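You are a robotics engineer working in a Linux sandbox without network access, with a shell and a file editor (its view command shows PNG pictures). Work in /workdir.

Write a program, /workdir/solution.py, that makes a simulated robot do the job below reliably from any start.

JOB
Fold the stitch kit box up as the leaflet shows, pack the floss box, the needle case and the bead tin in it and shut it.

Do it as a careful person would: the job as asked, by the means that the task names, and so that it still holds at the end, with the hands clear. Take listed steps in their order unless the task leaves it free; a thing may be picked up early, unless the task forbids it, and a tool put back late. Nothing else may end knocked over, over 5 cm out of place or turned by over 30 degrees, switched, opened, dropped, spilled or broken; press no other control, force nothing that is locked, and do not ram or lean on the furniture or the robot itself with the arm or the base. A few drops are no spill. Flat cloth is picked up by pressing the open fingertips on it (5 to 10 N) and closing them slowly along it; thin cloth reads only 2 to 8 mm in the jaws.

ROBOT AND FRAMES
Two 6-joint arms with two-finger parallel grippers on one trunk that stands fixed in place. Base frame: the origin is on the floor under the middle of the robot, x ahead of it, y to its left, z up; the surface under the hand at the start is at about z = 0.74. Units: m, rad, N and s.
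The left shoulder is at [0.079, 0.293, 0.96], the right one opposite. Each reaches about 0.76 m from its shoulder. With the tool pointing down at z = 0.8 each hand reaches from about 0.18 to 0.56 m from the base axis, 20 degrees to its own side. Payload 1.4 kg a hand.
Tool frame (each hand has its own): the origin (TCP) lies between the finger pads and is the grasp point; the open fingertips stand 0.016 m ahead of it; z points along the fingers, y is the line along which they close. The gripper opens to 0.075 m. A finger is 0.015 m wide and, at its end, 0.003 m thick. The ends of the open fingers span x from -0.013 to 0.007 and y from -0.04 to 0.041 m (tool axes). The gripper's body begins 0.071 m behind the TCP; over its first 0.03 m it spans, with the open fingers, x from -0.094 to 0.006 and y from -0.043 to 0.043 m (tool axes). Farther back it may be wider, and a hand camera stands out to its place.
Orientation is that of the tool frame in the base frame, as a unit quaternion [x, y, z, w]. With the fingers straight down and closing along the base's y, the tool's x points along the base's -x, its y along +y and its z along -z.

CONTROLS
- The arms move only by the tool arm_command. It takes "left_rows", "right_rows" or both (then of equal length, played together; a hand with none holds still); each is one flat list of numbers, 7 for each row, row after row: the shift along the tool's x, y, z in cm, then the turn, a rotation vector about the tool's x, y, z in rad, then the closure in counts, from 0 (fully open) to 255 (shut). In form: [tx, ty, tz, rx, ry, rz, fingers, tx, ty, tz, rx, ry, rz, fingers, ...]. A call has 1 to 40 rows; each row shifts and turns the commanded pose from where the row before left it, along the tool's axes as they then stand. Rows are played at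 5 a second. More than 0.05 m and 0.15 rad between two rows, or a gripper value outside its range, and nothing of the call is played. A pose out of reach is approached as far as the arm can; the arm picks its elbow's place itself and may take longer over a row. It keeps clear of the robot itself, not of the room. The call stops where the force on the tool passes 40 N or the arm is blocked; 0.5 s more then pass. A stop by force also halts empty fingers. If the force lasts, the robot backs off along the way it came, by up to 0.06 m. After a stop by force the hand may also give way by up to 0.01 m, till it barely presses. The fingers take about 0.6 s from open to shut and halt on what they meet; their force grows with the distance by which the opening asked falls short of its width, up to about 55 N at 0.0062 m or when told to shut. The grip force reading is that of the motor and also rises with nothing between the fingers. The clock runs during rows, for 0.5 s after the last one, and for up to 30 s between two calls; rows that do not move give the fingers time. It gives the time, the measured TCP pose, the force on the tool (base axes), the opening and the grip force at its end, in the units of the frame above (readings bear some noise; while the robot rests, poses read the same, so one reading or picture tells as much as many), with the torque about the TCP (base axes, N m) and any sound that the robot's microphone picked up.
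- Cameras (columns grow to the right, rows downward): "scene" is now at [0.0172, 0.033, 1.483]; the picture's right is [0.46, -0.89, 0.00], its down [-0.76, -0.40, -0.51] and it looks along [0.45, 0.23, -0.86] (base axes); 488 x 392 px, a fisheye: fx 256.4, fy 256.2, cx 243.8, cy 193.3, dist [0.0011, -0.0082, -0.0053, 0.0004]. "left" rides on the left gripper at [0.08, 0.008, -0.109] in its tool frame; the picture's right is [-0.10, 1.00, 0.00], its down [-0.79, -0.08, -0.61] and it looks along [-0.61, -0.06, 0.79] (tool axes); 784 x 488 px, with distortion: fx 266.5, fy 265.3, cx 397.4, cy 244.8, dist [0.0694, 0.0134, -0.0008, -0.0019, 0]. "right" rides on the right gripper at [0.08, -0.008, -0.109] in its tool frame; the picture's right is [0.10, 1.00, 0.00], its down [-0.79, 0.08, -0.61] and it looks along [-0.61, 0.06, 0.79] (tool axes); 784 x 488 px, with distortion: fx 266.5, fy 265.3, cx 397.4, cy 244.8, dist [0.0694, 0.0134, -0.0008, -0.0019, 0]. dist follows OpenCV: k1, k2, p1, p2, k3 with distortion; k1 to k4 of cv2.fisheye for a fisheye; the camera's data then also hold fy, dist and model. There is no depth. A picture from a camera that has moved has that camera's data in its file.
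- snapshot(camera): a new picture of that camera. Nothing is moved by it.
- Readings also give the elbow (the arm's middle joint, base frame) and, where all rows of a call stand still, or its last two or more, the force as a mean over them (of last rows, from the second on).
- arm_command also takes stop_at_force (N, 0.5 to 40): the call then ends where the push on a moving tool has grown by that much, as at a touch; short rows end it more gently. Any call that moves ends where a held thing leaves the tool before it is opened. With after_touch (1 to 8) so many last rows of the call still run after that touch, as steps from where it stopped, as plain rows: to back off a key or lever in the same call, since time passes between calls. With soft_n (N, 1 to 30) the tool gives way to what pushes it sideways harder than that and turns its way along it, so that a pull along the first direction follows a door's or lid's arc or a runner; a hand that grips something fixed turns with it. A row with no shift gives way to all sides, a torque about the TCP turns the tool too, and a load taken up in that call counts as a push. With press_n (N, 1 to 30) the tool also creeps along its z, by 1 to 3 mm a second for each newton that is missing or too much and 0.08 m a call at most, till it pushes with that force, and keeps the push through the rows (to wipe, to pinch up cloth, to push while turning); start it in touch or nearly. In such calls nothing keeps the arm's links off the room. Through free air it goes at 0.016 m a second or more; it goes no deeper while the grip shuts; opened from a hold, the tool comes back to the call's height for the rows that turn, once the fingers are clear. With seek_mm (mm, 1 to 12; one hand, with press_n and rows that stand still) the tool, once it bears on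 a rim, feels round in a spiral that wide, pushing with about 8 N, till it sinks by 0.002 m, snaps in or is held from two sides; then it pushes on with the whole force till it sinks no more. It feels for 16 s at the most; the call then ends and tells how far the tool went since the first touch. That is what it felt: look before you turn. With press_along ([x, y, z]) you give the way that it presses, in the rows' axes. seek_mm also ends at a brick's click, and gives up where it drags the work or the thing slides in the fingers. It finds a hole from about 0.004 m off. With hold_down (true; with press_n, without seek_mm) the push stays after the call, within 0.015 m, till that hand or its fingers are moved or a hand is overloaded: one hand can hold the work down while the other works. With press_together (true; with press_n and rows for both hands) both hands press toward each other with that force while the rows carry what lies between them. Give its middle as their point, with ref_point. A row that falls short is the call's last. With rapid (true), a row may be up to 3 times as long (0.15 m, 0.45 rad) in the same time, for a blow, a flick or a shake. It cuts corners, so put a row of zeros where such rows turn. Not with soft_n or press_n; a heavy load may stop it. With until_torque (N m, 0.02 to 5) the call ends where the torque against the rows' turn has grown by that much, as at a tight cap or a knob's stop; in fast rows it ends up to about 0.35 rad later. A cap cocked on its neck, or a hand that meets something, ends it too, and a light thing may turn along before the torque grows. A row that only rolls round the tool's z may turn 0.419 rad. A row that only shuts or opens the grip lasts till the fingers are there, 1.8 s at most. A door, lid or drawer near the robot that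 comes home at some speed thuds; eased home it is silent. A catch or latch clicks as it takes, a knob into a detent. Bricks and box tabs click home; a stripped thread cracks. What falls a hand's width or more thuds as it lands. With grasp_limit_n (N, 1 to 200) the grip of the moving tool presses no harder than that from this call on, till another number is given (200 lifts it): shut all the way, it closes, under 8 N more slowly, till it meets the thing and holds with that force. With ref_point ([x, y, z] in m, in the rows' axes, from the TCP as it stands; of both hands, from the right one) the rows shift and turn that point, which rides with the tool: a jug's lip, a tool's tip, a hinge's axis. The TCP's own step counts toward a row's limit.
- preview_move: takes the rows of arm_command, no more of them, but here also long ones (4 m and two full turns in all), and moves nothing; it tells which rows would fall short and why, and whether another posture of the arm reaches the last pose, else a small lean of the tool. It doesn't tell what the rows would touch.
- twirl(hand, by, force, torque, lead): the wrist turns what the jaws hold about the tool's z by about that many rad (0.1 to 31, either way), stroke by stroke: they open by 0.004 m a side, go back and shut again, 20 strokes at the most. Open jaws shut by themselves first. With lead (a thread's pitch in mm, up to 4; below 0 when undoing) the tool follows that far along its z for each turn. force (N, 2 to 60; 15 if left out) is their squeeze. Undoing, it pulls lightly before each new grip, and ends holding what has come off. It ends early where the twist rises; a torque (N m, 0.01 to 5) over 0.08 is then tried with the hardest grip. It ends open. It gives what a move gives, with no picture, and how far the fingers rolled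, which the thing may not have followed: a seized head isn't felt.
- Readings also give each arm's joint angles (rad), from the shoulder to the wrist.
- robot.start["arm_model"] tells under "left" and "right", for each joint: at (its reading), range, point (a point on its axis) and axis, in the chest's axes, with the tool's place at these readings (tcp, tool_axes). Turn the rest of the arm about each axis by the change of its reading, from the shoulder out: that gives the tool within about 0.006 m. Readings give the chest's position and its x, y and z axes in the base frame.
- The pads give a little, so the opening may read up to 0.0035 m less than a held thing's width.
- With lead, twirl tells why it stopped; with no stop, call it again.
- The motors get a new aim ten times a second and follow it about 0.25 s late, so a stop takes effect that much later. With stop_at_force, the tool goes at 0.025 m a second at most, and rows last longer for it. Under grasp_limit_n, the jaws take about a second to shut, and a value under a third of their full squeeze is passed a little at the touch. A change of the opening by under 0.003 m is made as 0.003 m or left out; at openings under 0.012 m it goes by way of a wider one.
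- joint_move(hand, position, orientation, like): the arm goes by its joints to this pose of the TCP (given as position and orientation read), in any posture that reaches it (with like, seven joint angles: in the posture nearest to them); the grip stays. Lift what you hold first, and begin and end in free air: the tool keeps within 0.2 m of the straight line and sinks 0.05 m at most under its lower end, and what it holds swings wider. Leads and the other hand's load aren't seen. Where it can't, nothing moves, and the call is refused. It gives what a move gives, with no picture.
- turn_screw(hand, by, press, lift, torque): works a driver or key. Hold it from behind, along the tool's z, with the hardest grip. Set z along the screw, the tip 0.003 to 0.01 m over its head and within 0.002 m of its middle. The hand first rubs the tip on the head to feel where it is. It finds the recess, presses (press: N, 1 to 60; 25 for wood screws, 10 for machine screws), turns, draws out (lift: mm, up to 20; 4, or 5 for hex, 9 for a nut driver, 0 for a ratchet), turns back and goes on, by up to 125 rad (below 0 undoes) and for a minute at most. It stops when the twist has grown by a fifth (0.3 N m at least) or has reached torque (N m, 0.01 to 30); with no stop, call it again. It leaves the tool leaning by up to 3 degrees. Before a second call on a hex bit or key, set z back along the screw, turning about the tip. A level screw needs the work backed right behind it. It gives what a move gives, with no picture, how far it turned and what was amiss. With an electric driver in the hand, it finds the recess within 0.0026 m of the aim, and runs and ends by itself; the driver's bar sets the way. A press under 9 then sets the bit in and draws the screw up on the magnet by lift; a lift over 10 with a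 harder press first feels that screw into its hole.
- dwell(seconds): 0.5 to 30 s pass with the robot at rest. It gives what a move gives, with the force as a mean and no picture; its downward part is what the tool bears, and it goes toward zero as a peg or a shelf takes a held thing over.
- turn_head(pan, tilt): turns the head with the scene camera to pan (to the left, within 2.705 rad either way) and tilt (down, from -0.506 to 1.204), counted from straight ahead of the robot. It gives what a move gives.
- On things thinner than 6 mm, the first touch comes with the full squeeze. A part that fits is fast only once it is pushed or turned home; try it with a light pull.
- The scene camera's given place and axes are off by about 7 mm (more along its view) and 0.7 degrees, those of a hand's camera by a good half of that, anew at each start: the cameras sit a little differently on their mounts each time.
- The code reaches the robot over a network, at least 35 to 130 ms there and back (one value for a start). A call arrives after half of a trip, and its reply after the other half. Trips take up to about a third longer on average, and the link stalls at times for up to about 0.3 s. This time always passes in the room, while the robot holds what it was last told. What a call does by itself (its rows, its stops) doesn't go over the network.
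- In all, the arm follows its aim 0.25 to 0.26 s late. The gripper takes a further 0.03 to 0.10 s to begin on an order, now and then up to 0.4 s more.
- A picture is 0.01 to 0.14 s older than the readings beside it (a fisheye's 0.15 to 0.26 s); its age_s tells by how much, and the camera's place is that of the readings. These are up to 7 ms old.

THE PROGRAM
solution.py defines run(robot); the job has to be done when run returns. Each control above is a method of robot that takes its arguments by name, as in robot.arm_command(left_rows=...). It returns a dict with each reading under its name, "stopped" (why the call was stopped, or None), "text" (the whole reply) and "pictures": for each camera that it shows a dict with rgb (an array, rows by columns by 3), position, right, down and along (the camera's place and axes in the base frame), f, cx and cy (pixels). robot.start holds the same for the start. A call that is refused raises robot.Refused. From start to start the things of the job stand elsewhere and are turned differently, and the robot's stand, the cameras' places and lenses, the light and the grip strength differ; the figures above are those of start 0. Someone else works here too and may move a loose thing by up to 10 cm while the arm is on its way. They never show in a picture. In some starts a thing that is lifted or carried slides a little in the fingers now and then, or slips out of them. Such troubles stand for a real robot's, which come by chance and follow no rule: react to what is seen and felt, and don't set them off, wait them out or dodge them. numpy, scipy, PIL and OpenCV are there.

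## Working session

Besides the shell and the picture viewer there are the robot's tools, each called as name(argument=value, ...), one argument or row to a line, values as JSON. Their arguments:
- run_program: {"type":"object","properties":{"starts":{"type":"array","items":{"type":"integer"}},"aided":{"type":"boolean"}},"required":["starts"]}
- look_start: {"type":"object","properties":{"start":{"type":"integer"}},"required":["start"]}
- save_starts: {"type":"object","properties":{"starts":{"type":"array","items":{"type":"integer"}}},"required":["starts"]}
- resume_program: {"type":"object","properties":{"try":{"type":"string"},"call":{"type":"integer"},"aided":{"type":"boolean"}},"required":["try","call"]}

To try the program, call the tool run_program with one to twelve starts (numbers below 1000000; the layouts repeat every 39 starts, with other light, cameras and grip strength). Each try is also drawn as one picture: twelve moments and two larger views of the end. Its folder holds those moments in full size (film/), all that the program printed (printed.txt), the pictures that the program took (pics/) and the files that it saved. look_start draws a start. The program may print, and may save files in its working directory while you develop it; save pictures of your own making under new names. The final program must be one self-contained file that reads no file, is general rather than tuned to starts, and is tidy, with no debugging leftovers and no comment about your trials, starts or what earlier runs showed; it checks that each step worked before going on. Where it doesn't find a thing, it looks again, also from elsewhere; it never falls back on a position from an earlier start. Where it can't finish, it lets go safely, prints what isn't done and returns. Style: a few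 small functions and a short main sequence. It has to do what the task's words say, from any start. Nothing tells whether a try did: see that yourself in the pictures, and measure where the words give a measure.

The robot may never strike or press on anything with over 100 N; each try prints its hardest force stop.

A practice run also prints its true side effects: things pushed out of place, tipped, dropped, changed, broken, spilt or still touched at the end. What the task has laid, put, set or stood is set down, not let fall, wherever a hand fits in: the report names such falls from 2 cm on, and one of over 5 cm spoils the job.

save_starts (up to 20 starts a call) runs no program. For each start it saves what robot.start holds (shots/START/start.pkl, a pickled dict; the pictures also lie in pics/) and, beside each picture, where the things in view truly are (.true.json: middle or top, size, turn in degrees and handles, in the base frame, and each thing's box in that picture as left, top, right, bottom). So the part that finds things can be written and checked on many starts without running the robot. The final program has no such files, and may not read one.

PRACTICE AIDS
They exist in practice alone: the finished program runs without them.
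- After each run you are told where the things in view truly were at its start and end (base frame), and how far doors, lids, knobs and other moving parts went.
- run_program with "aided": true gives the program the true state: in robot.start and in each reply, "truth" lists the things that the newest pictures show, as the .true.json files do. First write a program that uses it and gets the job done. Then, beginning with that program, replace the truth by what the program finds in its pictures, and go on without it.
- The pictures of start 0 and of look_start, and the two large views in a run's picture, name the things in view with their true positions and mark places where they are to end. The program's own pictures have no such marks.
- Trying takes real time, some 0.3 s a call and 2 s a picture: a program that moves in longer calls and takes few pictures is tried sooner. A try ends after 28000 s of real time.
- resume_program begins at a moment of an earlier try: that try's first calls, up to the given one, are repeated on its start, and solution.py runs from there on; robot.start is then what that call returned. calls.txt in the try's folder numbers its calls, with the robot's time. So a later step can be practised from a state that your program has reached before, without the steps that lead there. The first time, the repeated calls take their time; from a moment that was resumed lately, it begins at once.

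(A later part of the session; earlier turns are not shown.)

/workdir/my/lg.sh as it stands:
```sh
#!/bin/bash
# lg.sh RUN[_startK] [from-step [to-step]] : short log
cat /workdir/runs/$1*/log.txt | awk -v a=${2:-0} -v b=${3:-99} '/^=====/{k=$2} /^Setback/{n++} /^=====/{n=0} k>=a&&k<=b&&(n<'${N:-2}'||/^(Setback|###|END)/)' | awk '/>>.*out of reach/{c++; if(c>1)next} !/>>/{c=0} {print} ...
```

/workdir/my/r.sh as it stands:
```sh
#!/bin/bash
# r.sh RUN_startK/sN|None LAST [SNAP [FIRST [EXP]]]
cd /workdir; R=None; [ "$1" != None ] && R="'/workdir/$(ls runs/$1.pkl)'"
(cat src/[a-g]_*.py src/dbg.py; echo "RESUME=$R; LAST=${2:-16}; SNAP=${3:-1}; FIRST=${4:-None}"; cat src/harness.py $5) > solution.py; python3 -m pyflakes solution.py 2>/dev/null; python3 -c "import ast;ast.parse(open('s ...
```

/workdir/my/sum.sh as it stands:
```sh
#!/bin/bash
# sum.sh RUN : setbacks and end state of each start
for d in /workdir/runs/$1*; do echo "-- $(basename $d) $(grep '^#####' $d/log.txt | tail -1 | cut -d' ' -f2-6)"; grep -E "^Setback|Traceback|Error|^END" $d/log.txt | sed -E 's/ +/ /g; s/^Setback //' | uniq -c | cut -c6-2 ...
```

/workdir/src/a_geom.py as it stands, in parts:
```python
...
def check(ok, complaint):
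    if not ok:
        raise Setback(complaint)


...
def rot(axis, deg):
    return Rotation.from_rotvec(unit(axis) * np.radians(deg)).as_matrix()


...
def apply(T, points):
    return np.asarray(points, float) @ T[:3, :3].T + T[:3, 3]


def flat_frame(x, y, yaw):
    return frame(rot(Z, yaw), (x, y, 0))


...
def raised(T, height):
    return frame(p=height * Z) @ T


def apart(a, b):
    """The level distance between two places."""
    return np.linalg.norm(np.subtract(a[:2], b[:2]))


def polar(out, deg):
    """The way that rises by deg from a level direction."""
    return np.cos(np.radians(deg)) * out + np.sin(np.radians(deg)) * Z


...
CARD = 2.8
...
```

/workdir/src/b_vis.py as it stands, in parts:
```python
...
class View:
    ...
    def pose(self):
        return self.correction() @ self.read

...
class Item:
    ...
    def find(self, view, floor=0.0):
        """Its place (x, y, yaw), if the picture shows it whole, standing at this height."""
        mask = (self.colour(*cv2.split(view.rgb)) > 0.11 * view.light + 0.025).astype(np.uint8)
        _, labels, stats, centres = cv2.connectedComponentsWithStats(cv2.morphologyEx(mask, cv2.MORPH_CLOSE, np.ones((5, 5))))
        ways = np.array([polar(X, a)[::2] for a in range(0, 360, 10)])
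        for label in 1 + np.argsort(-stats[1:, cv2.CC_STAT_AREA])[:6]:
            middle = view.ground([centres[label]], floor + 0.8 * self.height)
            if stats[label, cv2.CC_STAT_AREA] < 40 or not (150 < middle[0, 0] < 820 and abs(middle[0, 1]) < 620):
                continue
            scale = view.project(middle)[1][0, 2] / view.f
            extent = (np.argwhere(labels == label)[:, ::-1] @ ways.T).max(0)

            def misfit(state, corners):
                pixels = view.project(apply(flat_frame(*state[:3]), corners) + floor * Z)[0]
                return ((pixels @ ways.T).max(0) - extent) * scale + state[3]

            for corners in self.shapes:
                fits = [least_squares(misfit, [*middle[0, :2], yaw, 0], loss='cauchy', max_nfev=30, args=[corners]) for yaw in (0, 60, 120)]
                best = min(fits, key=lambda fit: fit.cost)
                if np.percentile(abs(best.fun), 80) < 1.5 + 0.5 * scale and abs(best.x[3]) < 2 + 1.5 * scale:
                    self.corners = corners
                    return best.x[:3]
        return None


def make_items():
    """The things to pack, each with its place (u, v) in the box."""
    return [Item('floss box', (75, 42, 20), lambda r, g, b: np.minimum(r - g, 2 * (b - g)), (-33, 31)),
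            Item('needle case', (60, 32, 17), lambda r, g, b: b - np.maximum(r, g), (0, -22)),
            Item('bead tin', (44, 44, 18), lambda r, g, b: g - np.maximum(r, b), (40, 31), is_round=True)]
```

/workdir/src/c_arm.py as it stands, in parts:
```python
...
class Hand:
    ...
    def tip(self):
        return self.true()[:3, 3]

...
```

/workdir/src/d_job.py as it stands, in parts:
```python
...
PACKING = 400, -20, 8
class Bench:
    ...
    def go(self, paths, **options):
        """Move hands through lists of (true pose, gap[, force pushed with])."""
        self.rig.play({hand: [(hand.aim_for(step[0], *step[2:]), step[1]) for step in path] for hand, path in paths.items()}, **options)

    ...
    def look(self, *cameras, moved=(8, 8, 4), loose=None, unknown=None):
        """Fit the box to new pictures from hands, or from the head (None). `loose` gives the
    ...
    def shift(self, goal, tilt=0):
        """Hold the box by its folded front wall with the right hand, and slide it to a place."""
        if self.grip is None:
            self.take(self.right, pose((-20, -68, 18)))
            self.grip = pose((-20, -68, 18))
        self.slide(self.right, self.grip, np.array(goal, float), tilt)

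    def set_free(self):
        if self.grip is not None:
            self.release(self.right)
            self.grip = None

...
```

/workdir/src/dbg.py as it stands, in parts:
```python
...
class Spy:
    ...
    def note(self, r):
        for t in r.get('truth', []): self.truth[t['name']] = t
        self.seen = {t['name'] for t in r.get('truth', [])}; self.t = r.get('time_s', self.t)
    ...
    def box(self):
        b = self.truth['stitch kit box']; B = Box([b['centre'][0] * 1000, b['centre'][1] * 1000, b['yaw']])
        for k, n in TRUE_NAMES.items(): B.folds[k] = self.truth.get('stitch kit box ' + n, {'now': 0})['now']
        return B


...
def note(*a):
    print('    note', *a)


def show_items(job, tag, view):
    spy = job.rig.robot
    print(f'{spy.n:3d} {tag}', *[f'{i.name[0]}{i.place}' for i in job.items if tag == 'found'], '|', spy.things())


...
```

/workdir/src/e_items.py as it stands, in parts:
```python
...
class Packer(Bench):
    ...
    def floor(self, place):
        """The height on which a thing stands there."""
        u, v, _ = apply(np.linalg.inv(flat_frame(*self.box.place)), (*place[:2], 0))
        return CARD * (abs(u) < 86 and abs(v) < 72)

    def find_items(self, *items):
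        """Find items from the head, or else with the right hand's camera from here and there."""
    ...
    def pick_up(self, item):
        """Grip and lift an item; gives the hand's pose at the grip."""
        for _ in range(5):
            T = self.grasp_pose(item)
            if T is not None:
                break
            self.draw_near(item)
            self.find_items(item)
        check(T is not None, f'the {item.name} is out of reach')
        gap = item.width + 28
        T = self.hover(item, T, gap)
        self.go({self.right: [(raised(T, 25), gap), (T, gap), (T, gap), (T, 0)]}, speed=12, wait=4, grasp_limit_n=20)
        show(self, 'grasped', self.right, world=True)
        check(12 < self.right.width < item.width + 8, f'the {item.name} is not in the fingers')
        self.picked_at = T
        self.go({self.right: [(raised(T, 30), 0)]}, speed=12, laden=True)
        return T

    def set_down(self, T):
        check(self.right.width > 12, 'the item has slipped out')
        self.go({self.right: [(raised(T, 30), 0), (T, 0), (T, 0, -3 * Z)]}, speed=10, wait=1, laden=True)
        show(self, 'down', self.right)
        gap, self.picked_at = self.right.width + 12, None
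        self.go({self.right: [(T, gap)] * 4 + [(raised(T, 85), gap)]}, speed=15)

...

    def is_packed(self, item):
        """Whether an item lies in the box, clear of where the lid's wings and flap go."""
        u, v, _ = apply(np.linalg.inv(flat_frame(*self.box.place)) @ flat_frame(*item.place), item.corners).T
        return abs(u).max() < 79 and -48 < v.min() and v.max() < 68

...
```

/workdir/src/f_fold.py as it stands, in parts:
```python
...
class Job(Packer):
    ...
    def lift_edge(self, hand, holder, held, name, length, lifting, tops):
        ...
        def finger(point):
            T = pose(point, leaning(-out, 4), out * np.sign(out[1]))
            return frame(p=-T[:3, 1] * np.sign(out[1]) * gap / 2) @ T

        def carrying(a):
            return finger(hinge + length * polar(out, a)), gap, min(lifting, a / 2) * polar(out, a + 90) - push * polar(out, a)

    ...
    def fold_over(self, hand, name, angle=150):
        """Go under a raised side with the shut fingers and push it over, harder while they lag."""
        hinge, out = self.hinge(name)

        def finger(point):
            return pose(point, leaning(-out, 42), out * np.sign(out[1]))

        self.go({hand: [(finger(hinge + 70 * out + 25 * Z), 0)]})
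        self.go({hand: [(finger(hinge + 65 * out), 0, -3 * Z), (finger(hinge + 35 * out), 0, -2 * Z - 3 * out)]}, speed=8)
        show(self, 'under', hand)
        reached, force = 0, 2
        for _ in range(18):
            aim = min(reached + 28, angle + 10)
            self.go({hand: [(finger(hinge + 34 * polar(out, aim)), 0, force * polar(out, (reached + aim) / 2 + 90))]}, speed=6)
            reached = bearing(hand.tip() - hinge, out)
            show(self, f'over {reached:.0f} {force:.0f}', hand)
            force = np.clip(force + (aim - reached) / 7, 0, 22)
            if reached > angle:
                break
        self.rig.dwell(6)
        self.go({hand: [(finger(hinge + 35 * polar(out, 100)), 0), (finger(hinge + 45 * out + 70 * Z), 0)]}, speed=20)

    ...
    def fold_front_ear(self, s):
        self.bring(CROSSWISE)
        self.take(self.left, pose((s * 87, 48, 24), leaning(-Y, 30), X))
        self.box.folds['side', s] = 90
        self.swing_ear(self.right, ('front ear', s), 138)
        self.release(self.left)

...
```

```bash
cd /workdir; cat > my/ed.py <<'EOF'
def sub(f, a, b, n=1):
    s=open('/workdir/src/'+f).read(); assert s.count(a)>=1, (f,a); assert n==0 or s.count(a)==n, (f,a,s.count(a)); open('/workdir/src/'+f,'w').write(s.replace(a,b))
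def cut(f, a, b, new):
    s=open('/workdir/src/'+f).read(); i=s.index(a); j=s.index(b,i) if b else len(s); open('/workdir/src/'+f,'w').write(s[:i]+new+s[j:])
EOF
python3 - <<'EOF'
exec(open('/workdir/my/ed.py').read())
sub('f_fold.py', "[(finger(hinge + 65 * out), 0, -3 * Z), (finger(hinge + 35 * out), 0, -2 * Z - 3 * out)]", "[(finger(hinge + 65 * out + 2 * Z), 0), (finger(hinge + 37 * out + 5 * Z), 0, -2 * out)]")
sub('b_vis.py', "abs(best.x[3]) < 2 + 1.5 * scale", "abs(best.x[3]) < 5.5")
sub('b_vis.py', "(-33, 31))", "(28, 24))")
sub('b_vis.py', "(0, -22))", "(20, -26))")
sub('b_vis.py', "(40, 31), is_round", "(-46, -5), is_round")
sub('e_items.py', "[(raised(T, 25), gap), (T, gap), (T, gap), (T, 0)]", "[(raised(T, 25), gap), (T, gap, -3.5 * Z), (T, gap, -3.5 * Z), (T, gap), (T, 0)]")
cut('e_items.py', "    def is_packed(", None, '''    def in_box(self, points):
        return apply(np.linalg.inv(flat_frame(*self.box.place)), points)

    def is_packed(self, item):
        """Whether an item lies near its place in the box, clear of where the lid's wings and flap go."""
        corners = self.in_box(apply(flat_frame(*item.place), item.corners))
        return abs(corners[:, 0]).max() < 79 and abs(corners[:, 1] - 6).max() < 60 and apart(corners.mean(0), item.slot) < 16

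    def pack(self, item):
        """Set an item down at its place in the box."""
        if self.grip is not None or apart(self.box.place, PACKING) > 25:
            self.shift(PACKING)
            self.set_free()
        self.find_items(item)
        lean = np.degrees(np.arcsin(self.pick_up(item)[2, 0]))

        def over(u, v, height):
            return flat_frame(*self.box.place) @ pose((u, v, height + 5), rot(Y, lean) @ -Z)

        u, v = item.slot
        way = [over(u, v, 60)] if self.floor(item.place) else [over(u, -140, 60), over(u, v, 60)]
        self.go({self.right: [(T, 0) for T in way]}, speed=20, laden=True)
        view = self.look(self.right)[0]
        held = item.find(view, self.right.tip()[2] - 5)
        show_items(self, f'held {held} {self.right.tip()}', view)
        if held is not None:
            u += 0.7 * np.clip((self.right.tip() - held) @ rot(Z, self.box.place[2]) @ X, -25, 25)
        self.go({self.right: [(over(u, v, 56), 0)]}, laden=True)
        lag = (u, v) - self.in_box(self.right.tip())[:2]
        note('lag', lag)
        self.set_down(over(*(u, v) + 0.6 * lag, CARD))
        view = self.look(self.right)[0]
        place = item.find(view, CARD)
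        show_items(self, f'packed {place}', view)
        check(place is not None, f'the {item.name} is not seen in the box')
        item.place = place
        check(self.is_packed(item), f'the {item.name} lies askew')
''')
sub('e_items.py', "u, v, _ = apply(np.linalg.inv(flat_frame(*self.box.place)), (*place[:2], 0))", "u, v, _ = self.in_box((*place[:2], 0))")
EOF
for s in 0 10 23 5 29; do N=1 my/lg.sh 059_start$s 2 9 | grep -E " (up|ear) " | sed -E 's/ t[0-9]+ .*\|/ /; s/box\[[^]]*\] -?[0-9]*//; s/ (FW|WT|IW)(8|9)[0-9.]*\??//g' | cut -c5- | tr '\n' ';' | cut -c1-420; echo; done; my/r.sh None 16 0
```

```text
= 2 fold up the left side;up 57   LS51;ack (fold up the left side): stopped in row 10 (right hand): the force on the tool passed its limit at 40 N (the readings are from after the stop);ack (fold up the left side): stopped in row 9 (right hand): the force on the tool passed its limit at 40 N (the readings are from after the stop);ack (fold up the left side): stopped in row 11 (right hand): the force on the tool passe

= 2 fold up the left side;up 47   LID-1 LS42;ack (fold up the left side): stopped in row 10 (right hand): the force on the tool passed its limit at 40 N (the readings are from after the stop);ack (fold up the left side): stopped in row 11 (right hand): the force on the tool passed its limit at 40 N (the readings are from after the stop);ack (fold up the left side): stopped in row 9 (right hand): the force on the tool

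= 2 fold up the left side;up 55   LS47;= 3 fold up the right side;up 75   LS95 RS69;ear -7   LS94 RFE157;ear -6   LFE148 LBE-6;up 38   WT52.1 IW14.8;ear -2   RBE159;ear -6   LBE172;= 9 fold up the back;up   t3 BW-1? LID9 FL1 LBE100;

= 2 fold up the left side;up 32   LID-1 LS26;up 32   LID-1 LS26;up 37   LID-1 LS30;= 3 fold up the right side;up 75   LID-1 RS70;ear -9   RFE129;ear -1   LFE134 LBE-9 RFE73;up 53   FW7.8 WT68.5 IW13.0 LFE77 RFE73;ear -4   RBE157;ear -4   LBE172;= 9 fold up the back;up   t2 BW-1? LID13 FL1 LBE100;

= 2 fold up the left side;up 52   LS48;ack (fold up the left side): stopped in row 10 (right hand): the force on the tool passed its limit at 40 N (the readings are from after the stop);ack (fold up the left side): stopped in row 10 (right hand): the force on the tool passed its limit at 40 N (the readings are from after the stop);ack (fold up the left side): stopped in row 10 (right hand): the force on the tool pass
```

```bash
cd /workdir; python3 - <<'EOF'
exec(open('/workdir/my/ed.py').read())
sub('f_fold.py', """            return finger(hinge + length * polar(out, a)), gap, min(lifting, a / 2) * polar(out, a + 90) - push * polar(out, a)""",
"""            force = min(lifting, a / 2) + max(0, a - tops[0]) / 7
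            return finger(hinge + length * polar(out, a)), gap, force * polar(out, a + 90) - push * polar(out, a)""")
sub('f_fold.py', "('front ear', s), 138)", "('front ear', s), 142)")
EOF
my/r.sh None 16 0
```

```text
(no output)
```

run_program(
  starts=[28,27,21,13,2,35,26],
  aided=true,
)

```text
start 28: the program ran to its end; ended at 717 s after 336 calls; force stops 0; side effects: none; picture: runs/060_start28/film.png
truly, at the start (base frame, m): stitch kit box middle [0.363, 0.304, 0.741], turned -178.0 degrees; floss box middle [0.354, -0.146, 0.75], turned -149.0 degrees; stitch kit box inside top [0.363, 0.302, 0.743], turned -178.0 degrees; needle case middle [0.633, -0.051, 0.748], turned 33.0 degrees; bead tin middle [0.376, -0.031, 0.749], turned -89.0 degrees; stitch kit box back wall middle [0.366, 0.208, 0.741], turned to -0.0 degrees (shut 90.0, open 0.0); stitch kit box right back ear middle [0.256, 0.205, 0.741], turned to 0.0 degrees (shut 90.0, open 0.0); stitch kit box right side middle [0.253, 0.3, 0.741], turned to 0.0 degrees (shut 90.0, open 0.0); stitch kit box lid middle [0.369, 0.118, 0.741], turned to 0.0 degrees (shut 90.0, open 0.0); stitch kit box right lid wing middle [0.269, 0.112, 0.741], turned to 0.0 degrees (shut 90.0, open 0.0); stitch kit box left back ear middle [0.477, 0.212, 0.741], turned to 0.0 degrees (shut 90.0, open 0.0); stitch kit box front wall middle [0.36, 0.399, 0.741], turned to -0.0 degrees (shut 90.0, open 0.0); stitch kit box right front ear middle [0.25, 0.398, 0.741], turned to -0.0 degrees (shut 90.0, open 0.0); stitch kit box left side middle [0.474, 0.307, 0.741], turned to 0.0 degrees (shut 90.0, open 0.0); stitch kit box wall top middle [0.36, 0.427, 0.741], turned to -0.0 degrees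 (shut 90.0, open 0.0); stitch kit box left lid wing middle [0.469, 0.118, 0.741], turned to 0.0 degrees (shut 90.0, open 0.0)
truly, at the end (base frame, m): stitch kit box middle [0.409, -0.005, 0.741], turned 9.0 degrees; stitch kit box inside top [0.409, -0.003, 0.743], turned 9.0 degrees; stitch kit box wall top middle [0.42, -0.073, 0.79], turned to 84.2 degrees (shut 90.0, open 0.0); stitch kit box front wall middle [0.42, -0.076, 0.766], turned to 89.4 degrees (shut 90.0, open 0.0); stitch kit box back wall middle [0.397, 0.067, 0.766], turned to 87.6 degrees (shut 90.0, open 0.0); stitch kit box inner wall middle [0.419, -0.069, 0.767], turned to 94.9 degrees (shut 90.0, open 0.0); stitch kit box left back ear middle [0.339, 0.053, 0.765], turned to 90.1 degrees (shut 90.0, open 0.0); stitch kit box lid flap middle [0.418, -0.064, 0.765], turned to 85.3 degrees (shut 90.0, open 0.0); stitch kit box right back ear middle [0.457, 0.072, 0.766], turned to 90.7 degrees (shut 90.0, open 0.0); stitch kit box left side middle [0.324, -0.019, 0.766], turned to 90.3 degrees (shut 90.0, open 0.0); stitch kit box left lid wing middle [0.327, -0.013, 0.769], turned to 90.8 degrees (shut 90.0, open 0.0); stitch kit box lid middle [0.408, 0.002, 0.787], turned to 94.4 degrees (shut 90.0, open 0.0); stitch kit box right lid wing middle [0.488, 0.013, 0.769], turned to 93.0 degrees (shut 90.0, open 0.0); stitch kit box right side middle [0.494, 0.009, 0.766], turned to 89.7 degrees (shut 90.0, open 0.0); leaflet middle [0.729, 0.292, 0.873], turned -87.0 degrees; cotton reel middle [0.746, -0.32, 0.768], turned -90.0 degrees
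truly, parts that move: stitch kit box back wall turns from 90 (shut) to 0 (open) degrees: -0 at the start, -1 to 90.8 on the way, 87.6 at the end; stitch kit box right back ear turns from 90 (shut) to 0 (open) degrees: 0 at the start, -54.6 to 163.8 on the way, 90.7 at the end; stitch kit box right side turns from 90 (shut) to 0 (open) degrees: 0 at the start, 0 to 153.7 on the way, 89.7 at the end; stitch kit box lid turns from 90 (shut) to 0 (open) degrees: 0 at the start, -0.6 to 94.4 on the way, 94.4 at the end; stitch kit box right lid wing turns from 90 (shut) to 0 (open) degrees: 0 at the start, 0 to 156.4 on the way, 93 at the end; stitch kit box left back ear turns from 90 (shut) to 0 (open) degrees: 0 at the start, -16.5 to 172 on the way, 90.1 at the end; stitch kit box front wall turns from 90 (shut) to 0 (open) degrees: -0 at the start, -0 to 90.7 on the way, 89.4 at the end; stitch kit box right front ear turns from 90 (shut) to 0 (open) degrees: -0 at the start, -54.6 to 151.4 on the way, 89.6 at the end

start 27: the program ran to its end; ended at 876 s after 410 calls; force stops 0; side effects: none; picture: runs/060_start27/film.png
truly, at the start (base frame, m): stitch kit box middle [0.454, 0.148, 0.741], turned 4.0 degrees; floss box middle [0.59, -0.075, 0.75], turned 110.0 degrees; stitch kit box inside top [0.454, 0.15, 0.743], turned 4.0 degrees; needle case middle [0.372, -0.095, 0.748], turned -96.0 degrees; bead tin middle [0.465, -0.136, 0.749], turned 172.0 degrees; stitch kit box left back ear middle [0.336, 0.235, 0.741], turned to 0.0 degrees (shut 90.0, open 0.0); stitch kit box left side middle [0.343, 0.14, 0.741], turned to -0.0 degrees (shut 90.0, open 0.0); stitch kit box back wall middle [0.446, 0.244, 0.741], turned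 to -0.0 degrees (shut 90.0, open 0.0); stitch kit box left lid wing middle [0.339, 0.329, 0.741], turned to 0.0 degrees (shut 90.0, open 0.0); stitch kit box left front ear middle [0.351, 0.043, 0.741], turned to -0.0 degrees (shut 90.0, open 0.0); stitch kit box lid middle [0.439, 0.334, 0.741], turned to -0.0 degrees (shut 90.0, open 0.0); stitch kit box front wall middle [0.461, 0.053, 0.741], turned to -0.0 degrees (shut 90.0, open 0.0); stitch kit box wall top middle [0.463, 0.026, 0.741], turned to -0.0 degrees (shut 90.0, open 0.0); stitch kit box right back ear middle [0.556, 0.252, 0.741], turned to 0.0 degrees (shut 90.0, open 0.0); stitch kit box right side middle [0.564, 0.157, 0.741], turned to 0.0 degrees (shut 90.0, open 0.0); stitch kit box inner wall middle [0.465, -0.001, 0.741], turned to 0.0 degrees (shut 90.0, open 0.0)
truly, at the end (base frame, m): stitch kit box middle [0.395, -0.015, 0.741], turned 7.0 degrees; stitch kit box inside top [0.395, -0.014, 0.743], turned 7.0 degrees; stitch kit box wall top middle [0.404, -0.083, 0.79], turned to 84.3 degrees (shut 90.0, open 0.0); stitch kit box front wall middle [0.404, -0.086, 0.766], turned to 89.4 degrees (shut 90.0, open 0.0); stitch kit box inner wall middle [0.403, -0.079, 0.767], turned to 94.8 degrees (shut 90.0, open 0.0); stitch kit box lid flap middle [0.403, -0.075, 0.771], turned to 87.5 degrees (shut 90.0, open 0.0); stitch kit box back wall middle [0.386, 0.057, 0.766], turned to 87.4 degrees (shut 90.0, open 0.0); stitch kit box left back ear middle [0.327, 0.044, 0.766], turned to 90.6 degrees (shut 90.0, open 0.0); stitch kit box right back ear middle [0.445, 0.06, 0.766], turned to 90.7 degrees (shut 90.0, open 0.0); stitch kit box left side middle [0.309, -0.026, 0.766], turned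 to 89.9 degrees (shut 90.0, open 0.0); stitch kit box left lid wing middle [0.314, -0.022, 0.772], turned to 91.6 degrees (shut 90.0, open 0.0); stitch kit box lid middle [0.394, -0.008, 0.79], turned to 92.1 degrees (shut 90.0, open 0.0); stitch kit box right lid wing middle [0.475, -0.001, 0.772], turned to 93.8 degrees (shut 90.0, open 0.0); stitch kit box right side middle [0.481, -0.004, 0.766], turned to 89.9 degrees (shut 90.0, open 0.0)
truly, parts that move: stitch kit box left back ear turns from 90 (shut) to 0 (open) degrees: 0 at the start, -24.5 to 172 on the way, 90.6 at the end; stitch kit box left side turns from 90 (shut) to 0 (open) degrees: -0 at the start, -0 to 145 on the way, 89.9 at the end; stitch kit box back wall turns from 90 (shut) to 0 (open) degrees: -0 at the start, -3.7 to 90.8 on the way, 87.4 at the end; stitch kit box left lid wing turns from 90 (shut) to 0 (open) degrees: 0 at the start, -1.2 to 153.8 on the way, 91.6 at the end; stitch kit box left front ear turns from 90 (shut) to 0 (open) degrees: -0 at the start, -24.5 to 158.5 on the way, 89.6 at the end; stitch kit box lid turns from 90 (shut) to 0 (open) degrees: -0 at the start, -1.4 to 92.3 on the way, 92.1 at the end; stitch kit box front wall turns from 90 (shut) to 0 (open) degrees: -0 at the start, -0.2 to 90.5 on the way, 89.4 at the end; stitch kit box wall top turns from 90 (shut) to 0 (open) degrees: -0 at the start, -0 to 97.6 on the way, 84.3 at the end

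start 21: the program ran to its end; ended at 674 s after 310 calls; force stops 0; side effects: none; picture: runs/060_start21/film.png
truly, at the start (base frame, m): stitch kit box middle [0.363, 0.151, 0.741], turned 161.0 degrees; floss box middle [0.555, -0.205, 0.75], turned 1.0 degrees; stitch kit box inside top [0.363, 0.15, 0.743], turned 161.0 degrees; needle case middle [0.439, -0.165, 0.748], turned 149.0 degrees; bead tin middle [0.285, -0.236, 0.749], turned -87.0 degrees; stitch kit box lid flap middle [0.273, -0.106, 0.741], turned to 0.0 degrees (shut 90.0, open 0.0); stitch kit box back wall middle [0.332, 0.061, 0.741], turned to -0.0 degrees (shut 90.0, open 0.0); stitch kit box right back ear middle [0.228, 0.098, 0.741], turned to 0.0 degrees (shut 90.0, open 0.0); stitch kit box right lid wing middle [0.206, 0.006, 0.741], turned to 0.0 degrees (shut 90.0, open 0.0); stitch kit box lid middle [0.301, -0.024, 0.741], turned to 0.0 degrees (shut 90.0, open 0.0); stitch kit box left lid wing middle [0.395, -0.061, 0.741], turned to 0.0 degrees (shut 90.0, open 0.0); stitch kit box right side middle [0.259, 0.188, 0.741], turned to 0.0 degrees (shut 90.0, open 0.0); stitch kit box left back ear middle [0.436, 0.025, 0.741], turned to 0.0 degrees (shut 90.0, open 0.0); stitch kit box left side middle [0.468, 0.114, 0.741], turned to 0.0 degrees (shut 90.0, open 0.0); stitch kit box front wall middle [0.395, 0.242, 0.741], turned to -0.0 degrees (shut 90.0, open 0.0); stitch kit box right front ear middle [0.292, 0.28, 0.741], turned to -0.0 degrees (shut 90.0, open 0.0)
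truly, at the end (base frame, m): stitch kit box middle [0.404, -0.016, 0.741], turned 9.0 degrees; stitch kit box inside top [0.403, -0.015, 0.743], turned 9.0 degrees; stitch kit box left front ear middle [0.358, -0.093, 0.766], turned to 89.6 degrees (shut 90.0, open 0.0); stitch kit box wall top middle [0.415, -0.084, 0.79], turned to 84.2 degrees (shut 90.0, open 0.0); stitch kit box front wall middle [0.415, -0.087, 0.766], turned to 89.4 degrees (shut 90.0, open 0.0); stitch kit box inner wall middle [0.414, -0.08, 0.767], turned to 94.9 degrees (shut 90.0, open 0.0); stitch kit box lid flap middle [0.413, -0.076, 0.765], turned to 85.2 degrees (shut 90.0, open 0.0); stitch kit box back wall middle [0.392, 0.055, 0.766], turned to 87.5 degrees (shut 90.0, open 0.0); stitch kit box left back ear middle [0.334, 0.042, 0.766], turned to 89.5 degrees (shut 90.0, open 0.0); stitch kit box left side middle [0.318, -0.03, 0.766], turned to 89.8 degrees (shut 90.0, open 0.0); stitch kit box left lid wing middle [0.323, -0.025, 0.769], turned to 91.6 degrees (shut 90.0, open 0.0); stitch kit box right back ear middle [0.451, 0.061, 0.765], turned to 89.4 degrees (shut 90.0, open 0.0); stitch kit box lid middle [0.403, -0.009, 0.787], turned to 94.5 degrees (shut 90.0, open 0.0); stitch kit box right lid wing middle [0.483, 0.001, 0.769], turned to 93.1 degrees (shut 90.0, open 0.0); stitch kit box right side middle [0.489, -0.003, 0.766], turned to 90.1 degrees (shut 90.0, open 0.0)
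truly, parts that move: stitch kit box lid flap turns from 90 (shut) to 0 (open) degrees: 0 at the start, -20.4 to 128.9 on the way, 85.2 at the end; stitch kit box back wall turns from 90 (shut) to 0 (open) degrees: -0 at the start, -1.1 to 90.8 on the way, 87.5 at the end; stitch kit box right back ear turns from 90 (shut) to 0 (open) degrees: 0 at the start, -73.4 to 164.9 on the way, 89.4 at the end; stitch kit box right lid wing turns from 90 (shut) to 0 (open) degrees: 0 at the start, 0 to 156.7 on the way, 93.1 at the end; stitch kit box lid turns from 90 (shut) to 0 (open) degrees: 0 at the start, -0.6 to 95.1 on the way, 94.5 at the end; stitch kit box left lid wing turns from 90 (shut) to 0 (open) degrees: 0 at the start, -0.7 to 154.1 on the way, 91.6 at the end; stitch kit box right side turns from 90 (shut) to 0 (open) degrees: 0 at the start, 0 to 159.3 on the way, 90.1 at the end; stitch kit box left back ear turns from 90 (shut) to 0 (open) degrees: 0 at the start, -76 to 172 on the way, 89.5 at the end

start 13: the program ran to its end; ended at 653 s after 314 calls; force stops 0; side effects: none; picture: runs/060_start13/film.png
truly, at the start (base frame, m): stitch kit box middle [0.438, 0.245, 0.741], turned -20.0 degrees; floss box middle [0.462, -0.07, 0.75], turned -98.0 degrees; stitch kit box inside top [0.439, 0.246, 0.743], turned -20.0 degrees; needle case middle [0.372, -0.024, 0.748], turned 26.0 degrees; bead tin middle [0.249, -0.107, 0.749], turned -54.0 degrees; stitch kit box left front ear middle [0.301, 0.19, 0.741], turned to -0.0 degrees (shut 90.0, open 0.0); stitch kit box left side middle [0.334, 0.282, 0.741], turned to 0.0 degrees (shut 90.0, open 0.0); stitch kit box front wall middle [0.406, 0.155, 0.741], turned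 to -0.0 degrees (shut 90.0, open 0.0); stitch kit box wall top middle [0.397, 0.129, 0.741], turned to -0.0 degrees (shut 90.0, open 0.0); stitch kit box left back ear middle [0.366, 0.372, 0.741], turned to 0.0 degrees (shut 90.0, open 0.0); stitch kit box inner wall middle [0.388, 0.103, 0.741], turned to 0.0 degrees (shut 90.0, open 0.0); stitch kit box back wall middle [0.47, 0.335, 0.741], turned to -0.0 degrees (shut 90.0, open 0.0); stitch kit box right front ear middle [0.509, 0.116, 0.741], turned to -0.0 degrees (shut 90.0, open 0.0); stitch kit box right side middle [0.542, 0.207, 0.741], turned to 0.0 degrees (shut 90.0, open 0.0); stitch kit box left lid wing middle [0.408, 0.457, 0.741], turned to 0.0 degrees (shut 90.0, open 0.0); stitch kit box lid middle [0.501, 0.42, 0.741], turned to -0.0 degrees (shut 90.0, open 0.0)
truly, at the end (base frame, m): stitch kit box middle [0.397, -0.01, 0.741], turned 9.0 degrees; stitch kit box inside top [0.396, -0.008, 0.743], turned 9.0 degrees; stitch kit box wall top middle [0.407, -0.078, 0.79], turned to 84.3 degrees (shut 90.0, open 0.0); stitch kit box front wall middle [0.408, -0.081, 0.766], turned to 89.4 degrees (shut 90.0, open 0.0); stitch kit box inner wall middle [0.407, -0.074, 0.767], turned to 94.8 degrees (shut 90.0, open 0.0); stitch kit box lid flap middle [0.406, -0.07, 0.764], turned to 84.9 degrees (shut 90.0, open 0.0); stitch kit box back wall middle [0.386, 0.062, 0.766], turned to 87.5 degrees (shut 90.0, open 0.0); stitch kit box left back ear middle [0.328, 0.048, 0.765], turned to 89.5 degrees (shut 90.0, open 0.0); stitch kit box right back ear middle [0.445, 0.067, 0.766], turned to 89.4 degrees (shut 90.0, open 0.0); stitch kit box left side middle [0.311, -0.023, 0.766], turned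 to 90.4 degrees (shut 90.0, open 0.0); stitch kit box left lid wing middle [0.315, -0.018, 0.769], turned to 90.9 degrees (shut 90.0, open 0.0); stitch kit box lid middle [0.396, -0.003, 0.787], turned to 94.8 degrees (shut 90.0, open 0.0); stitch kit box right lid wing middle [0.476, 0.007, 0.769], turned to 91.7 degrees (shut 90.0, open 0.0); stitch kit box right side middle [0.482, 0.003, 0.766], turned to 89.9 degrees (shut 90.0, open 0.0); leaflet middle [0.751, 0.29, 0.873], turned -86.0 degrees; cotton reel middle [0.746, -0.32, 0.768], turned -90.0 degrees
truly, parts that move: stitch kit box left front ear turns from 90 (shut) to 0 (open) degrees: -0 at the start, -24.1 to 161.5 on the way, 89.6 at the end; stitch kit box left side turns from 90 (shut) to 0 (open) degrees: 0 at the start, 0 to 144.8 on the way, 90.4 at the end; stitch kit box front wall turns from 90 (shut) to 0 (open) degrees: -0 at the start, -0.1 to 90.5 on the way, 89.4 at the end; stitch kit box wall top turns from 90 (shut) to 0 (open) degrees: -0 at the start, -0 to 97.5 on the way, 84.3 at the end; stitch kit box left back ear turns from 90 (shut) to 0 (open) degrees: 0 at the start, -24.1 to 172 on the way, 89.5 at the end; stitch kit box inner wall turns from 90 (shut) to 0 (open) degrees: 0 at the start, 0 to 109.3 on the way, 94.8 at the end; stitch kit box back wall turns from 90 (shut) to 0 (open) degrees: -0 at the start, -1 to 90.8 on the way, 87.5 at the end; stitch kit box right front ear turns from 90 (shut) to 0 (open) degrees: -0 at the start, -70.5 to 150.2 on the way, 89.6 at the end

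start 2: the program ran to its end; ended at 153 s after 91 calls; force stops 0; side effects: none; picture: runs/060_start2/film.png
truly, at the start (base frame, m): stitch kit box middle [0.344, 0.082, 0.741], turned 1.0 degrees; floss box middle [0.55, -0.066, 0.75], turned 106.0 degrees; stitch kit box inside top [0.344, 0.084, 0.743], turned 1.0 degrees; needle case middle [0.501, -0.22, 0.748], turned -105.0 degrees; bead tin middle [0.312, -0.303, 0.749], turned 79.0 degrees; stitch kit box inner wall middle [0.346, -0.068, 0.741], turned to 0.0 degrees (shut 90.0, open 0.0); stitch kit box wall top middle [0.346, -0.041, 0.741], turned to -0.0 degrees (shut 90.0, open 0.0); stitch kit box left side middle [0.233, 0.081, 0.741], turned to -0.0 degrees (shut 90.0, open 0.0); stitch kit box front wall middle [0.345, -0.014, 0.741], turned to -0.0 degrees (shut 90.0, open 0.0); stitch kit box left back ear middle [0.232, 0.176, 0.741], turned to 0.0 degrees (shut 90.0, open 0.0); stitch kit box left front ear middle [0.235, -0.017, 0.741], turned to -0.0 degrees (shut 90.0, open 0.0); stitch kit box back wall middle [0.343, 0.178, 0.741], turned to -0.0 degrees (shut 90.0, open 0.0); stitch kit box right front ear middle [0.456, -0.014, 0.741], turned to -0.0 degrees (shut 90.0, open 0.0); stitch kit box left lid wing middle [0.241, 0.27, 0.741], turned to 0.0 degrees (shut 90.0, open 0.0); stitch kit box right side middle [0.455, 0.084, 0.741], turned to 0.0 degrees (shut 90.0, open 0.0); stitch kit box lid middle [0.341, 0.268, 0.741], turned to -0.0 degrees (shut 90.0, open 0.0)
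truly, at the end (base frame, m): stitch kit box middle [0.354, 0.103, 0.742], turned 0.0 degrees; floss box middle [0.342, -0.414, 0.75], turned -23.0 degrees; stitch kit box inside top [0.354, 0.104, 0.743], turned 0.0 degrees; needle case middle [0.512, -0.369, 0.748], turned 173.0 degrees; bead tin middle [0.312, -0.303, 0.749], turned 79.0 degrees; stitch kit box lid middle [0.352, 0.289, 0.742], turned to -0.0 degrees (shut 90.0, open 0.0); stitch kit box back wall middle [0.353, 0.199, 0.742], turned to 0.0 degrees (shut 90.0, open 0.0); stitch kit box left lid wing middle [0.252, 0.291, 0.742], turned to 0.0 degrees (shut 90.0, open 0.0); stitch kit box left back ear middle [0.243, 0.197, 0.742], turned to 0.0 degrees (shut 90.0, open 0.0); stitch kit box lid flap middle [0.352, 0.375, 0.741], turned to 0.0 degrees (shut 90.0, open 0.0); stitch kit box right lid wing middle [0.452, 0.293, 0.742], turned to 0.0 degrees (shut 90.0, open 0.0); stitch kit box right back ear middle [0.463, 0.199, 0.742], turned to -0.0 degrees (shut 90.0, open 0.0); stitch kit box left side middle [0.243, 0.102, 0.742], turned to 0.0 degrees (shut 90.0, open 0.0); stitch kit box right side middle [0.464, 0.103, 0.742], turned to 0.0 degrees (shut 90.0, open 0.0); stitch kit box inner wall middle [0.355, -0.047, 0.742], turned to -0.0 degrees (shut 90.0, open 0.0); stitch kit box wall top middle [0.354, -0.02, 0.742], turned to -0.0 degrees (shut 90.0, open 0.0)
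truly, parts that move: stitch kit box inner wall turns from 90 (shut) to 0 (open) degrees: 0 at the start, 0 to 0 on the way, -0 at the end; stitch kit box wall top turns from 90 (shut) to 0 (open) degrees: -0 at the start, -0 to -0 on the way, -0 at the end; stitch kit box left side turns from 90 (shut) to 0 (open) degrees: -0 at the start, -0 to 0.1 on the way, 0 at the end; stitch kit box front wall turns from 90 (shut) to 0 (open) degrees: -0 at the start, -0 to 0.1 on the way, 0 at the end; stitch kit box left back ear turns from 90 (shut) to 0 (open) degrees: 0 at the start, 0 to 0 on the way, 0 at the end; stitch kit box left front ear turns from 90 (shut) to 0 (open) degrees: -0 at the start, -0.1 to -0 on the way, -0 at the end; stitch kit box back wall turns from 90 (shut) to 0 (open) degrees: -0 at the start, -0 to -0 on the way, 0 at the end; stitch kit box right front ear turns from 90 (shut) to 0 (open) degrees: -0 at the start, -0 to -0 on the way, 0 at the end

start 35: the program ran to its end; ended at 724 s after 340 calls; force stops 0; side effects: none; picture: runs/060_start35/film.png
truly, at the start (base frame, m): stitch kit box middle [0.425, 0.194, 0.741], turned -22.0 degrees; floss box middle [0.523, -0.047, 0.75], turned 102.0 degrees; stitch kit box inside top [0.425, 0.195, 0.743], turned -22.0 degrees; needle case middle [0.632, -0.023, 0.748], turned 21.0 degrees; bead tin middle [0.443, -0.039, 0.749], turned -179.0 degrees; stitch kit box left side middle [0.322, 0.236, 0.741], turned to 0.0 degrees (shut 90.0, open 0.0); stitch kit box left front ear middle [0.285, 0.146, 0.741], turned to -0.0 degrees (shut 90.0, open 0.0); stitch kit box left back ear middle [0.359, 0.324, 0.741], turned to 0.0 degrees (shut 90.0, open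 0.0); stitch kit box front wall middle [0.388, 0.105, 0.741], turned to -0.0 degrees (shut 90.0, open 0.0); stitch kit box wall top middle [0.378, 0.08, 0.741], turned to -0.0 degrees (shut 90.0, open 0.0); stitch kit box back wall middle [0.461, 0.282, 0.741], turned to -0.0 degrees (shut 90.0, open 0.0); stitch kit box inner wall middle [0.367, 0.055, 0.741], turned to 0.0 degrees (shut 90.0, open 0.0); stitch kit box right side middle [0.527, 0.151, 0.741], turned to 0.0 degrees (shut 90.0, open 0.0); stitch kit box left lid wing middle [0.405, 0.407, 0.741], turned to 0.0 degrees (shut 90.0, open 0.0); stitch kit box right front ear middle [0.489, 0.061, 0.741], turned to -0.0 degrees (shut 90.0, open 0.0); stitch kit box lid middle [0.496, 0.366, 0.741], turned to 0.0 degrees (shut 90.0, open 0.0)
truly, at the end (base frame, m): stitch kit box middle [0.403, -0.018, 0.741], turned 9.0 degrees; stitch kit box inside top [0.403, -0.017, 0.743], turned 9.0 degrees; stitch kit box wall top middle [0.414, -0.086, 0.79], turned to 85.1 degrees (shut 90.0, open 0.0); stitch kit box front wall middle [0.414, -0.089, 0.766], turned to 89.4 degrees (shut 90.0, open 0.0); stitch kit box inner wall middle [0.413, -0.082, 0.766], turned to 94.0 degrees (shut 90.0, open 0.0); stitch kit box lid flap middle [0.412, -0.078, 0.768], turned to 86.7 degrees (shut 90.0, open 0.0); stitch kit box back wall middle [0.392, 0.053, 0.766], turned to 87.6 degrees (shut 90.0, open 0.0); stitch kit box left back ear middle [0.334, 0.039, 0.766], turned to 91.2 degrees (shut 90.0, open 0.0); stitch kit box left side middle [0.318, -0.032, 0.766], turned to 89.8 degrees (shut 90.0, open 0.0); stitch kit box left lid wing middle [0.322, -0.027, 0.771], turned to 91.6 degrees (shut 90.0, open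 0.0); stitch kit box right back ear middle [0.452, 0.058, 0.766], turned to 91.1 degrees (shut 90.0, open 0.0); stitch kit box lid middle [0.402, -0.012, 0.789], turned to 93.0 degrees (shut 90.0, open 0.0); stitch kit box right lid wing middle [0.483, -0.002, 0.771], turned to 91.9 degrees (shut 90.0, open 0.0); stitch kit box right side middle [0.489, -0.005, 0.766], turned to 89.7 degrees (shut 90.0, open 0.0); leaflet middle [0.771, 0.282, 0.873], turned -103.0 degrees
truly, parts that move: stitch kit box left side turns from 90 (shut) to 0 (open) degrees: 0 at the start, 0 to 158.5 on the way, 89.8 at the end; stitch kit box left front ear turns from 90 (shut) to 0 (open) degrees: -0 at the start, -69.6 to 153.6 on the way, 89.6 at the end; stitch kit box left back ear turns from 90 (shut) to 0 (open) degrees: 0 at the start, -70.6 to 172 on the way, 91.2 at the end; stitch kit box front wall turns from 90 (shut) to 0 (open) degrees: -0 at the start, -0.1 to 90.5 on the way, 89.4 at the end; stitch kit box wall top turns from 90 (shut) to 0 (open) degrees: -0 at the start, -0.1 to 97 on the way, 85.1 at the end; stitch kit box back wall turns from 90 (shut) to 0 (open) degrees: -0 at the start, -1 to 90.8 on the way, 87.6 at the end; stitch kit box inner wall turns from 90 (shut) to 0 (open) degrees: 0 at the start, -1.5 to 109.2 on the way, 94 at the end; stitch kit box right side turns from 90 (shut) to 0 (open) degrees: 0 at the start, 0 to 160.4 on the way, 89.7 at the end

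start 26: the program ran to its end; ended at 304 s after 169 calls; force stops 0; side effects: none; picture: runs/060_start26/film.png
truly, at the start (base frame, m): stitch kit box middle [0.39, 0.034, 0.741], turned -1.0 degrees; floss box middle [0.516, -0.209, 0.75], turned 16.0 degrees; stitch kit box inside top [0.39, 0.035, 0.743], turned -1.0 degrees; needle case middle [0.39, -0.197, 0.748], turned -151.0 degrees; bead tin middle [0.41, -0.298, 0.749], turned -162.0 degrees; stitch kit box left side middle [0.28, 0.036, 0.741], turned to 0.0 degrees (shut 90.0, open 0.0); stitch kit box left front ear middle [0.278, -0.062, 0.741], turned to -0.0 degrees (shut 90.0, open 0.0); stitch kit box left back ear middle [0.282, 0.131, 0.741], turned to 0.0 degrees (shut 90.0, open 0.0); stitch kit box front wall middle [0.389, -0.062, 0.741], turned to -0.0 degrees (shut 90.0, open 0.0); stitch kit box back wall middle [0.392, 0.129, 0.741], turned to -0.0 degrees (shut 90.0, open 0.0); stitch kit box wall top middle [0.388, -0.09, 0.741], turned to -0.0 degrees (shut 90.0, open 0.0); stitch kit box inner wall middle [0.388, -0.117, 0.741], turned to 0.0 degrees (shut 90.0, open 0.0); stitch kit box left lid wing middle [0.294, 0.225, 0.741], turned to 0.0 degrees (shut 90.0, open 0.0); stitch kit box lid middle [0.394, 0.22, 0.741], turned to -0.0 degrees (shut 90.0, open 0.0); stitch kit box right side middle [0.501, 0.031, 0.741], turned to 0.0 degrees (shut 90.0, open 0.0); stitch kit box right front ear middle [0.499, -0.066, 0.741], turned to -0.0 degrees (shut 90.0, open 0.0)
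truly, at the end (base frame, m): stitch kit box middle [0.435, -0.003, 0.741], turned 85.0 degrees; floss box middle [0.516, -0.283, 0.75], turned 3.0 degrees; stitch kit box inside top [0.433, -0.002, 0.743], turned 85.0 degrees; needle case middle [0.491, -0.471, 0.748], turned 159.0 degrees; stitch kit box right back ear middle [0.349, 0.112, 0.753], turned to 0.0 degrees (shut 90.0, open 0.0); stitch kit box right lid wing middle [0.254, 0.113, 0.742], turned to 0.0 degrees (shut 90.0, open 0.0); stitch kit box right side middle [0.444, 0.105, 0.753], turned to 27.9 degrees (shut 90.0, open 0.0); stitch kit box left back ear middle [0.334, -0.091, 0.765], turned to -19.7 degrees (shut 90.0, open 0.0); stitch kit box left side middle [0.428, -0.089, 0.766], turned to 88.6 degrees (shut 90.0, open 0.0); stitch kit box left lid wing middle [0.238, -0.087, 0.742], turned to 0.0 degrees (shut 90.0, open 0.0); stitch kit box back wall middle [0.339, 0.005, 0.742], turned to 0.1 degrees (shut 90.0, open 0.0); stitch kit box lid middle [0.249, 0.013, 0.742], turned to -0.1 degrees (shut 90.0, open 0.0); stitch kit box right front ear middle [0.541, 0.097, 0.753], turned to 0.0 degrees (shut 90.0, open 0.0); stitch kit box left front ear middle [0.522, -0.107, 0.765], turned to -19.7 degrees (shut 90.0, open 0.0); stitch kit box lid flap middle [0.164, 0.02, 0.741], turned to -0.0 degrees (shut 90.0, open 0.0); stitch kit box front wall middle [0.53, -0.01, 0.742], turned to 0.0 degrees (shut 90.0, open 0.0)
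truly, parts that move: stitch kit box left side turns from 90 (shut) to 0 (open) degrees: 0 at the start, 0 to 150.6 on the way, 88.6 at the end; stitch kit box left front ear turns from 90 (shut) to 0 (open) degrees: -0 at the start, -43.5 to -0 on the way, -19.7 at the end; stitch kit box left back ear turns from 90 (shut) to 0 (open) degrees: 0 at the start, -43.4 to 0.1 on the way, -19.7 at the end; stitch kit box front wall turns from 90 (shut) to 0 (open) degrees: -0 at the start, -0 to 0.1 on the way, 0 at the end; stitch kit box back wall turns from 90 (shut) to 0 (open) degrees: -0 at the start, -0 to 0.1 on the way, 0.1 at the end; stitch kit box wall top turns from 90 (shut) to 0 (open) degrees: -0 at the start, -0 to -0 on the way, -0 at the end; stitch kit box inner wall turns from 90 (shut) to 0 (open) degrees: 0 at the start, 0 to 0.1 on the way, 0 at the end; stitch kit box left lid wing turns from 90 (shut) to 0 (open) degrees: 0 at the start, 0 to 0 on the way, 0 at the end
```

```bash
cd /workdir; my/sum.sh 060
```

```text
-- 060_start13 16 call 310 t645 True
 1 END box[397. -10. 1.] 9 t0 WT84.3 BW88 LID95 FL85 LLW91 RLW92 fuv[26 22 13]-1? nuv[ 17 -28 11]1? buv[-51 -2 12]81?
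-- 060_start2 2 call 87 t144 False
 4 (fold up the left side): a hand cannot get there
 1 END box[354. 103. 2.] 0 t0 f[ 342 -414 10]-23 n[ 512 -369 8]-7 b[ 312 -303 9]79
-- 060_start21 16 call 306 t666 True
 1 END box[404. -16. 1.] 9 t0 WT84.2 BW88 LID94 FL85 LLW92 RLW93 fuv[26 20 13]1? nuv[ 19 -29 11]0? buv[-46 -8 12]76?
-- 060_start26 3 call 165 t294 False
 1 (fold up the right side): the side springs back
 2 (fold up the right side): a hand cannot get there
 1 (fold up the right side): the side springs back
 1 END box[435. -3. 1.] 85 t0 LS89 LFE-20 LBE-20 RS28 f[ 516 -283 10]3 n[ 491 -471 8]-21 b[ 507 -371 9]9?
-- 060_start27 16 call 406 t868 True
 1 (fold up the right side): a hand cannot get there
 1 (fold up the right side): the side springs back
 1 (fold the front over the ears): the front springs open
 1 END box[395. -15. 1.] 7 t0 WT84.3 BW87 LID92 FL88 LLW92 RLW94 fuv[23 23 13]-1? nuv[ 20 -27 11]1? buv[-47 -6 12]-26?
-- 060_start28 16 call 332 t709 True
 1 (pack the floss box): the floss box lies askew
 1 END box[409. -5. 1.] 9 t0 WT84.2 BW88 LID94 FL85 LLW91 RLW93 fuv[19 33 13]4? nuv[ 16 -28 11]1? buv[-45 -4 12]47?
-- 060_start35 16 call 336 t716 True
 1 (make room): the floss box is not in the fingers
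 1 END box[403. -18. 1.] 9 t0 BW88 LID93 FL87 LLW92 RLW92 fuv[27 21 13]-2? nuv[ 23 -28 11]0? buv[-40 -6 12]-33?
```

```bash
cd /workdir; N=1 W=250 my/lg.sh 060_start2/ 2 2 2>/dev/null; W=230 N=1 my/lg.sh 060_start2 2 2 | head -8; grep note runs/060_start2{,6,7}/log.txt | grep edges; W=200 N=2 my/lg.sh 060_start26 3 3 | grep -v "over " | head -32
```

```text
===== 2 fold up the left side
 37 look n145 [342.1 82.6 0.5] l[0 2 -1 2 1 -1] | box[344 82 1] 1
 >>38 right hand (row 5: the arm would meet the robot's body; short by 0.01 m and 0.035 rad)
Setback (fold up the left side): a hand cannot get there
Setback (fold up the left side): a hand cannot get there
Setback (fold up the left side): a hand cannot get there
Setback (fold up the left side): a hand cannot get there
##### 2 call 87 t144 False box[354 103 1] 0
runs/060_start2/log.txt:    note edges 230 -538 mounts [ 0.7  0.6 -1. ] [ 4.6 -2.3 -5.8]
runs/060_start26/log.txt:    note edges 430 -542 mounts [-0.2  0.9  2.8] [ 4.9 -0.3 -0.1]
runs/060_start27/log.txt:    note edges 326 -510 mounts [ 5.1 -0.7 -4.5] [-2.8  4.1  3.5]
===== 3 fold up the right side
 79 look n92 [438.1 -2.9 84.7] r[2 -3 1 0 1 0] | box[435 -8 1] 85
 82 look n125 [436.7 -7 85.5] l[1 11 -5 3 2 1] | box[435 -8 1] 85
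 83 in t155 l[97.8 3.3 1.2] F[-10 -3 -4] w61 r[-19.6 0.3 3.4] F[6 -1 -21] | box[435 -8 1] 85
 85 up 24 t161 l[95 2.3 18.4] F[-11 0 2] w61 r[-19.7 0.3 3.4] F[8 0 -21] | box[435 -8 1] 85 RS19
 86 up 25 t162 l[94.9 2.3 18.5] F[-11 0 2] w62 r[-19.7 0.3 3.4] F[7 0 -21] | box[435 -8 1] 85 RS19
 >>87 left hand (row 3: the arm would meet the other arm; short by 0.003 m and 0.0 rad)
 87 up 25 t163 l[94.9 2.2 18.6] F[-11 0 2] w62 r[-19.7 0.3 3.4] F[7 0 -20] | box[435 -8 1] 85 RS19
 90 under t169 l[45.7 -12.3 33.3] F[0 3 1] | box[435 -8 1] 85 RS5
 98 look n405 [438.1 -6.5 84.9] RS6 r[2 -9 2 0 2 0] l[-1 3 -7 3 3 1] | box[435 -8 1] 85 RS5
Setback (fold up the right side): the side springs back
102 look n284 [439.2 -6.7 85 ] share 0.85 | box[435 -8 1] 85 RS5
105 look n613 [438.1 -6.8 85 ] RS6 l[4 3 -5 1 4 -1] r[4 1 -1 0 0 -1] | box[435 -8 1] 85 RS5
108 look n74 [437.9 -2.1 84.6] r[3 -4 0 1 1 -1] | box[435 -8 1] 85 RS5
111 look n116 [437.1 -9.7 84.1] l[4 10 -5 3 3 0] | box[435 -8 1] 85 RS5
 >>112 left hand (row 11: the arm would meet the other arm; short by 0.008 m and 0.017 rad)
113 in t212 l[44 -4 11.8] F[-3 -4 -4] w60 r[-18.6 -0.6 2.8] F[4 2 -20] | box[435 -8 1] 85 RS5
 >>114 left hand (row 15: the arm would meet the other arm; short by 0.003 m and 0.0 rad)
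Setback (fold up the right side): a hand cannot get there
Setback (fold up the right side): a hand cannot get there
Setback (fold up the right side): the side springs back
##### 3 call 165 t294 False box[435 -3 1] 85 RS28
END box[435 -3 1] 85 RS28 f[516 -283 10]3 n[491 -471 8]-21 b[507 -371 9]9?
```

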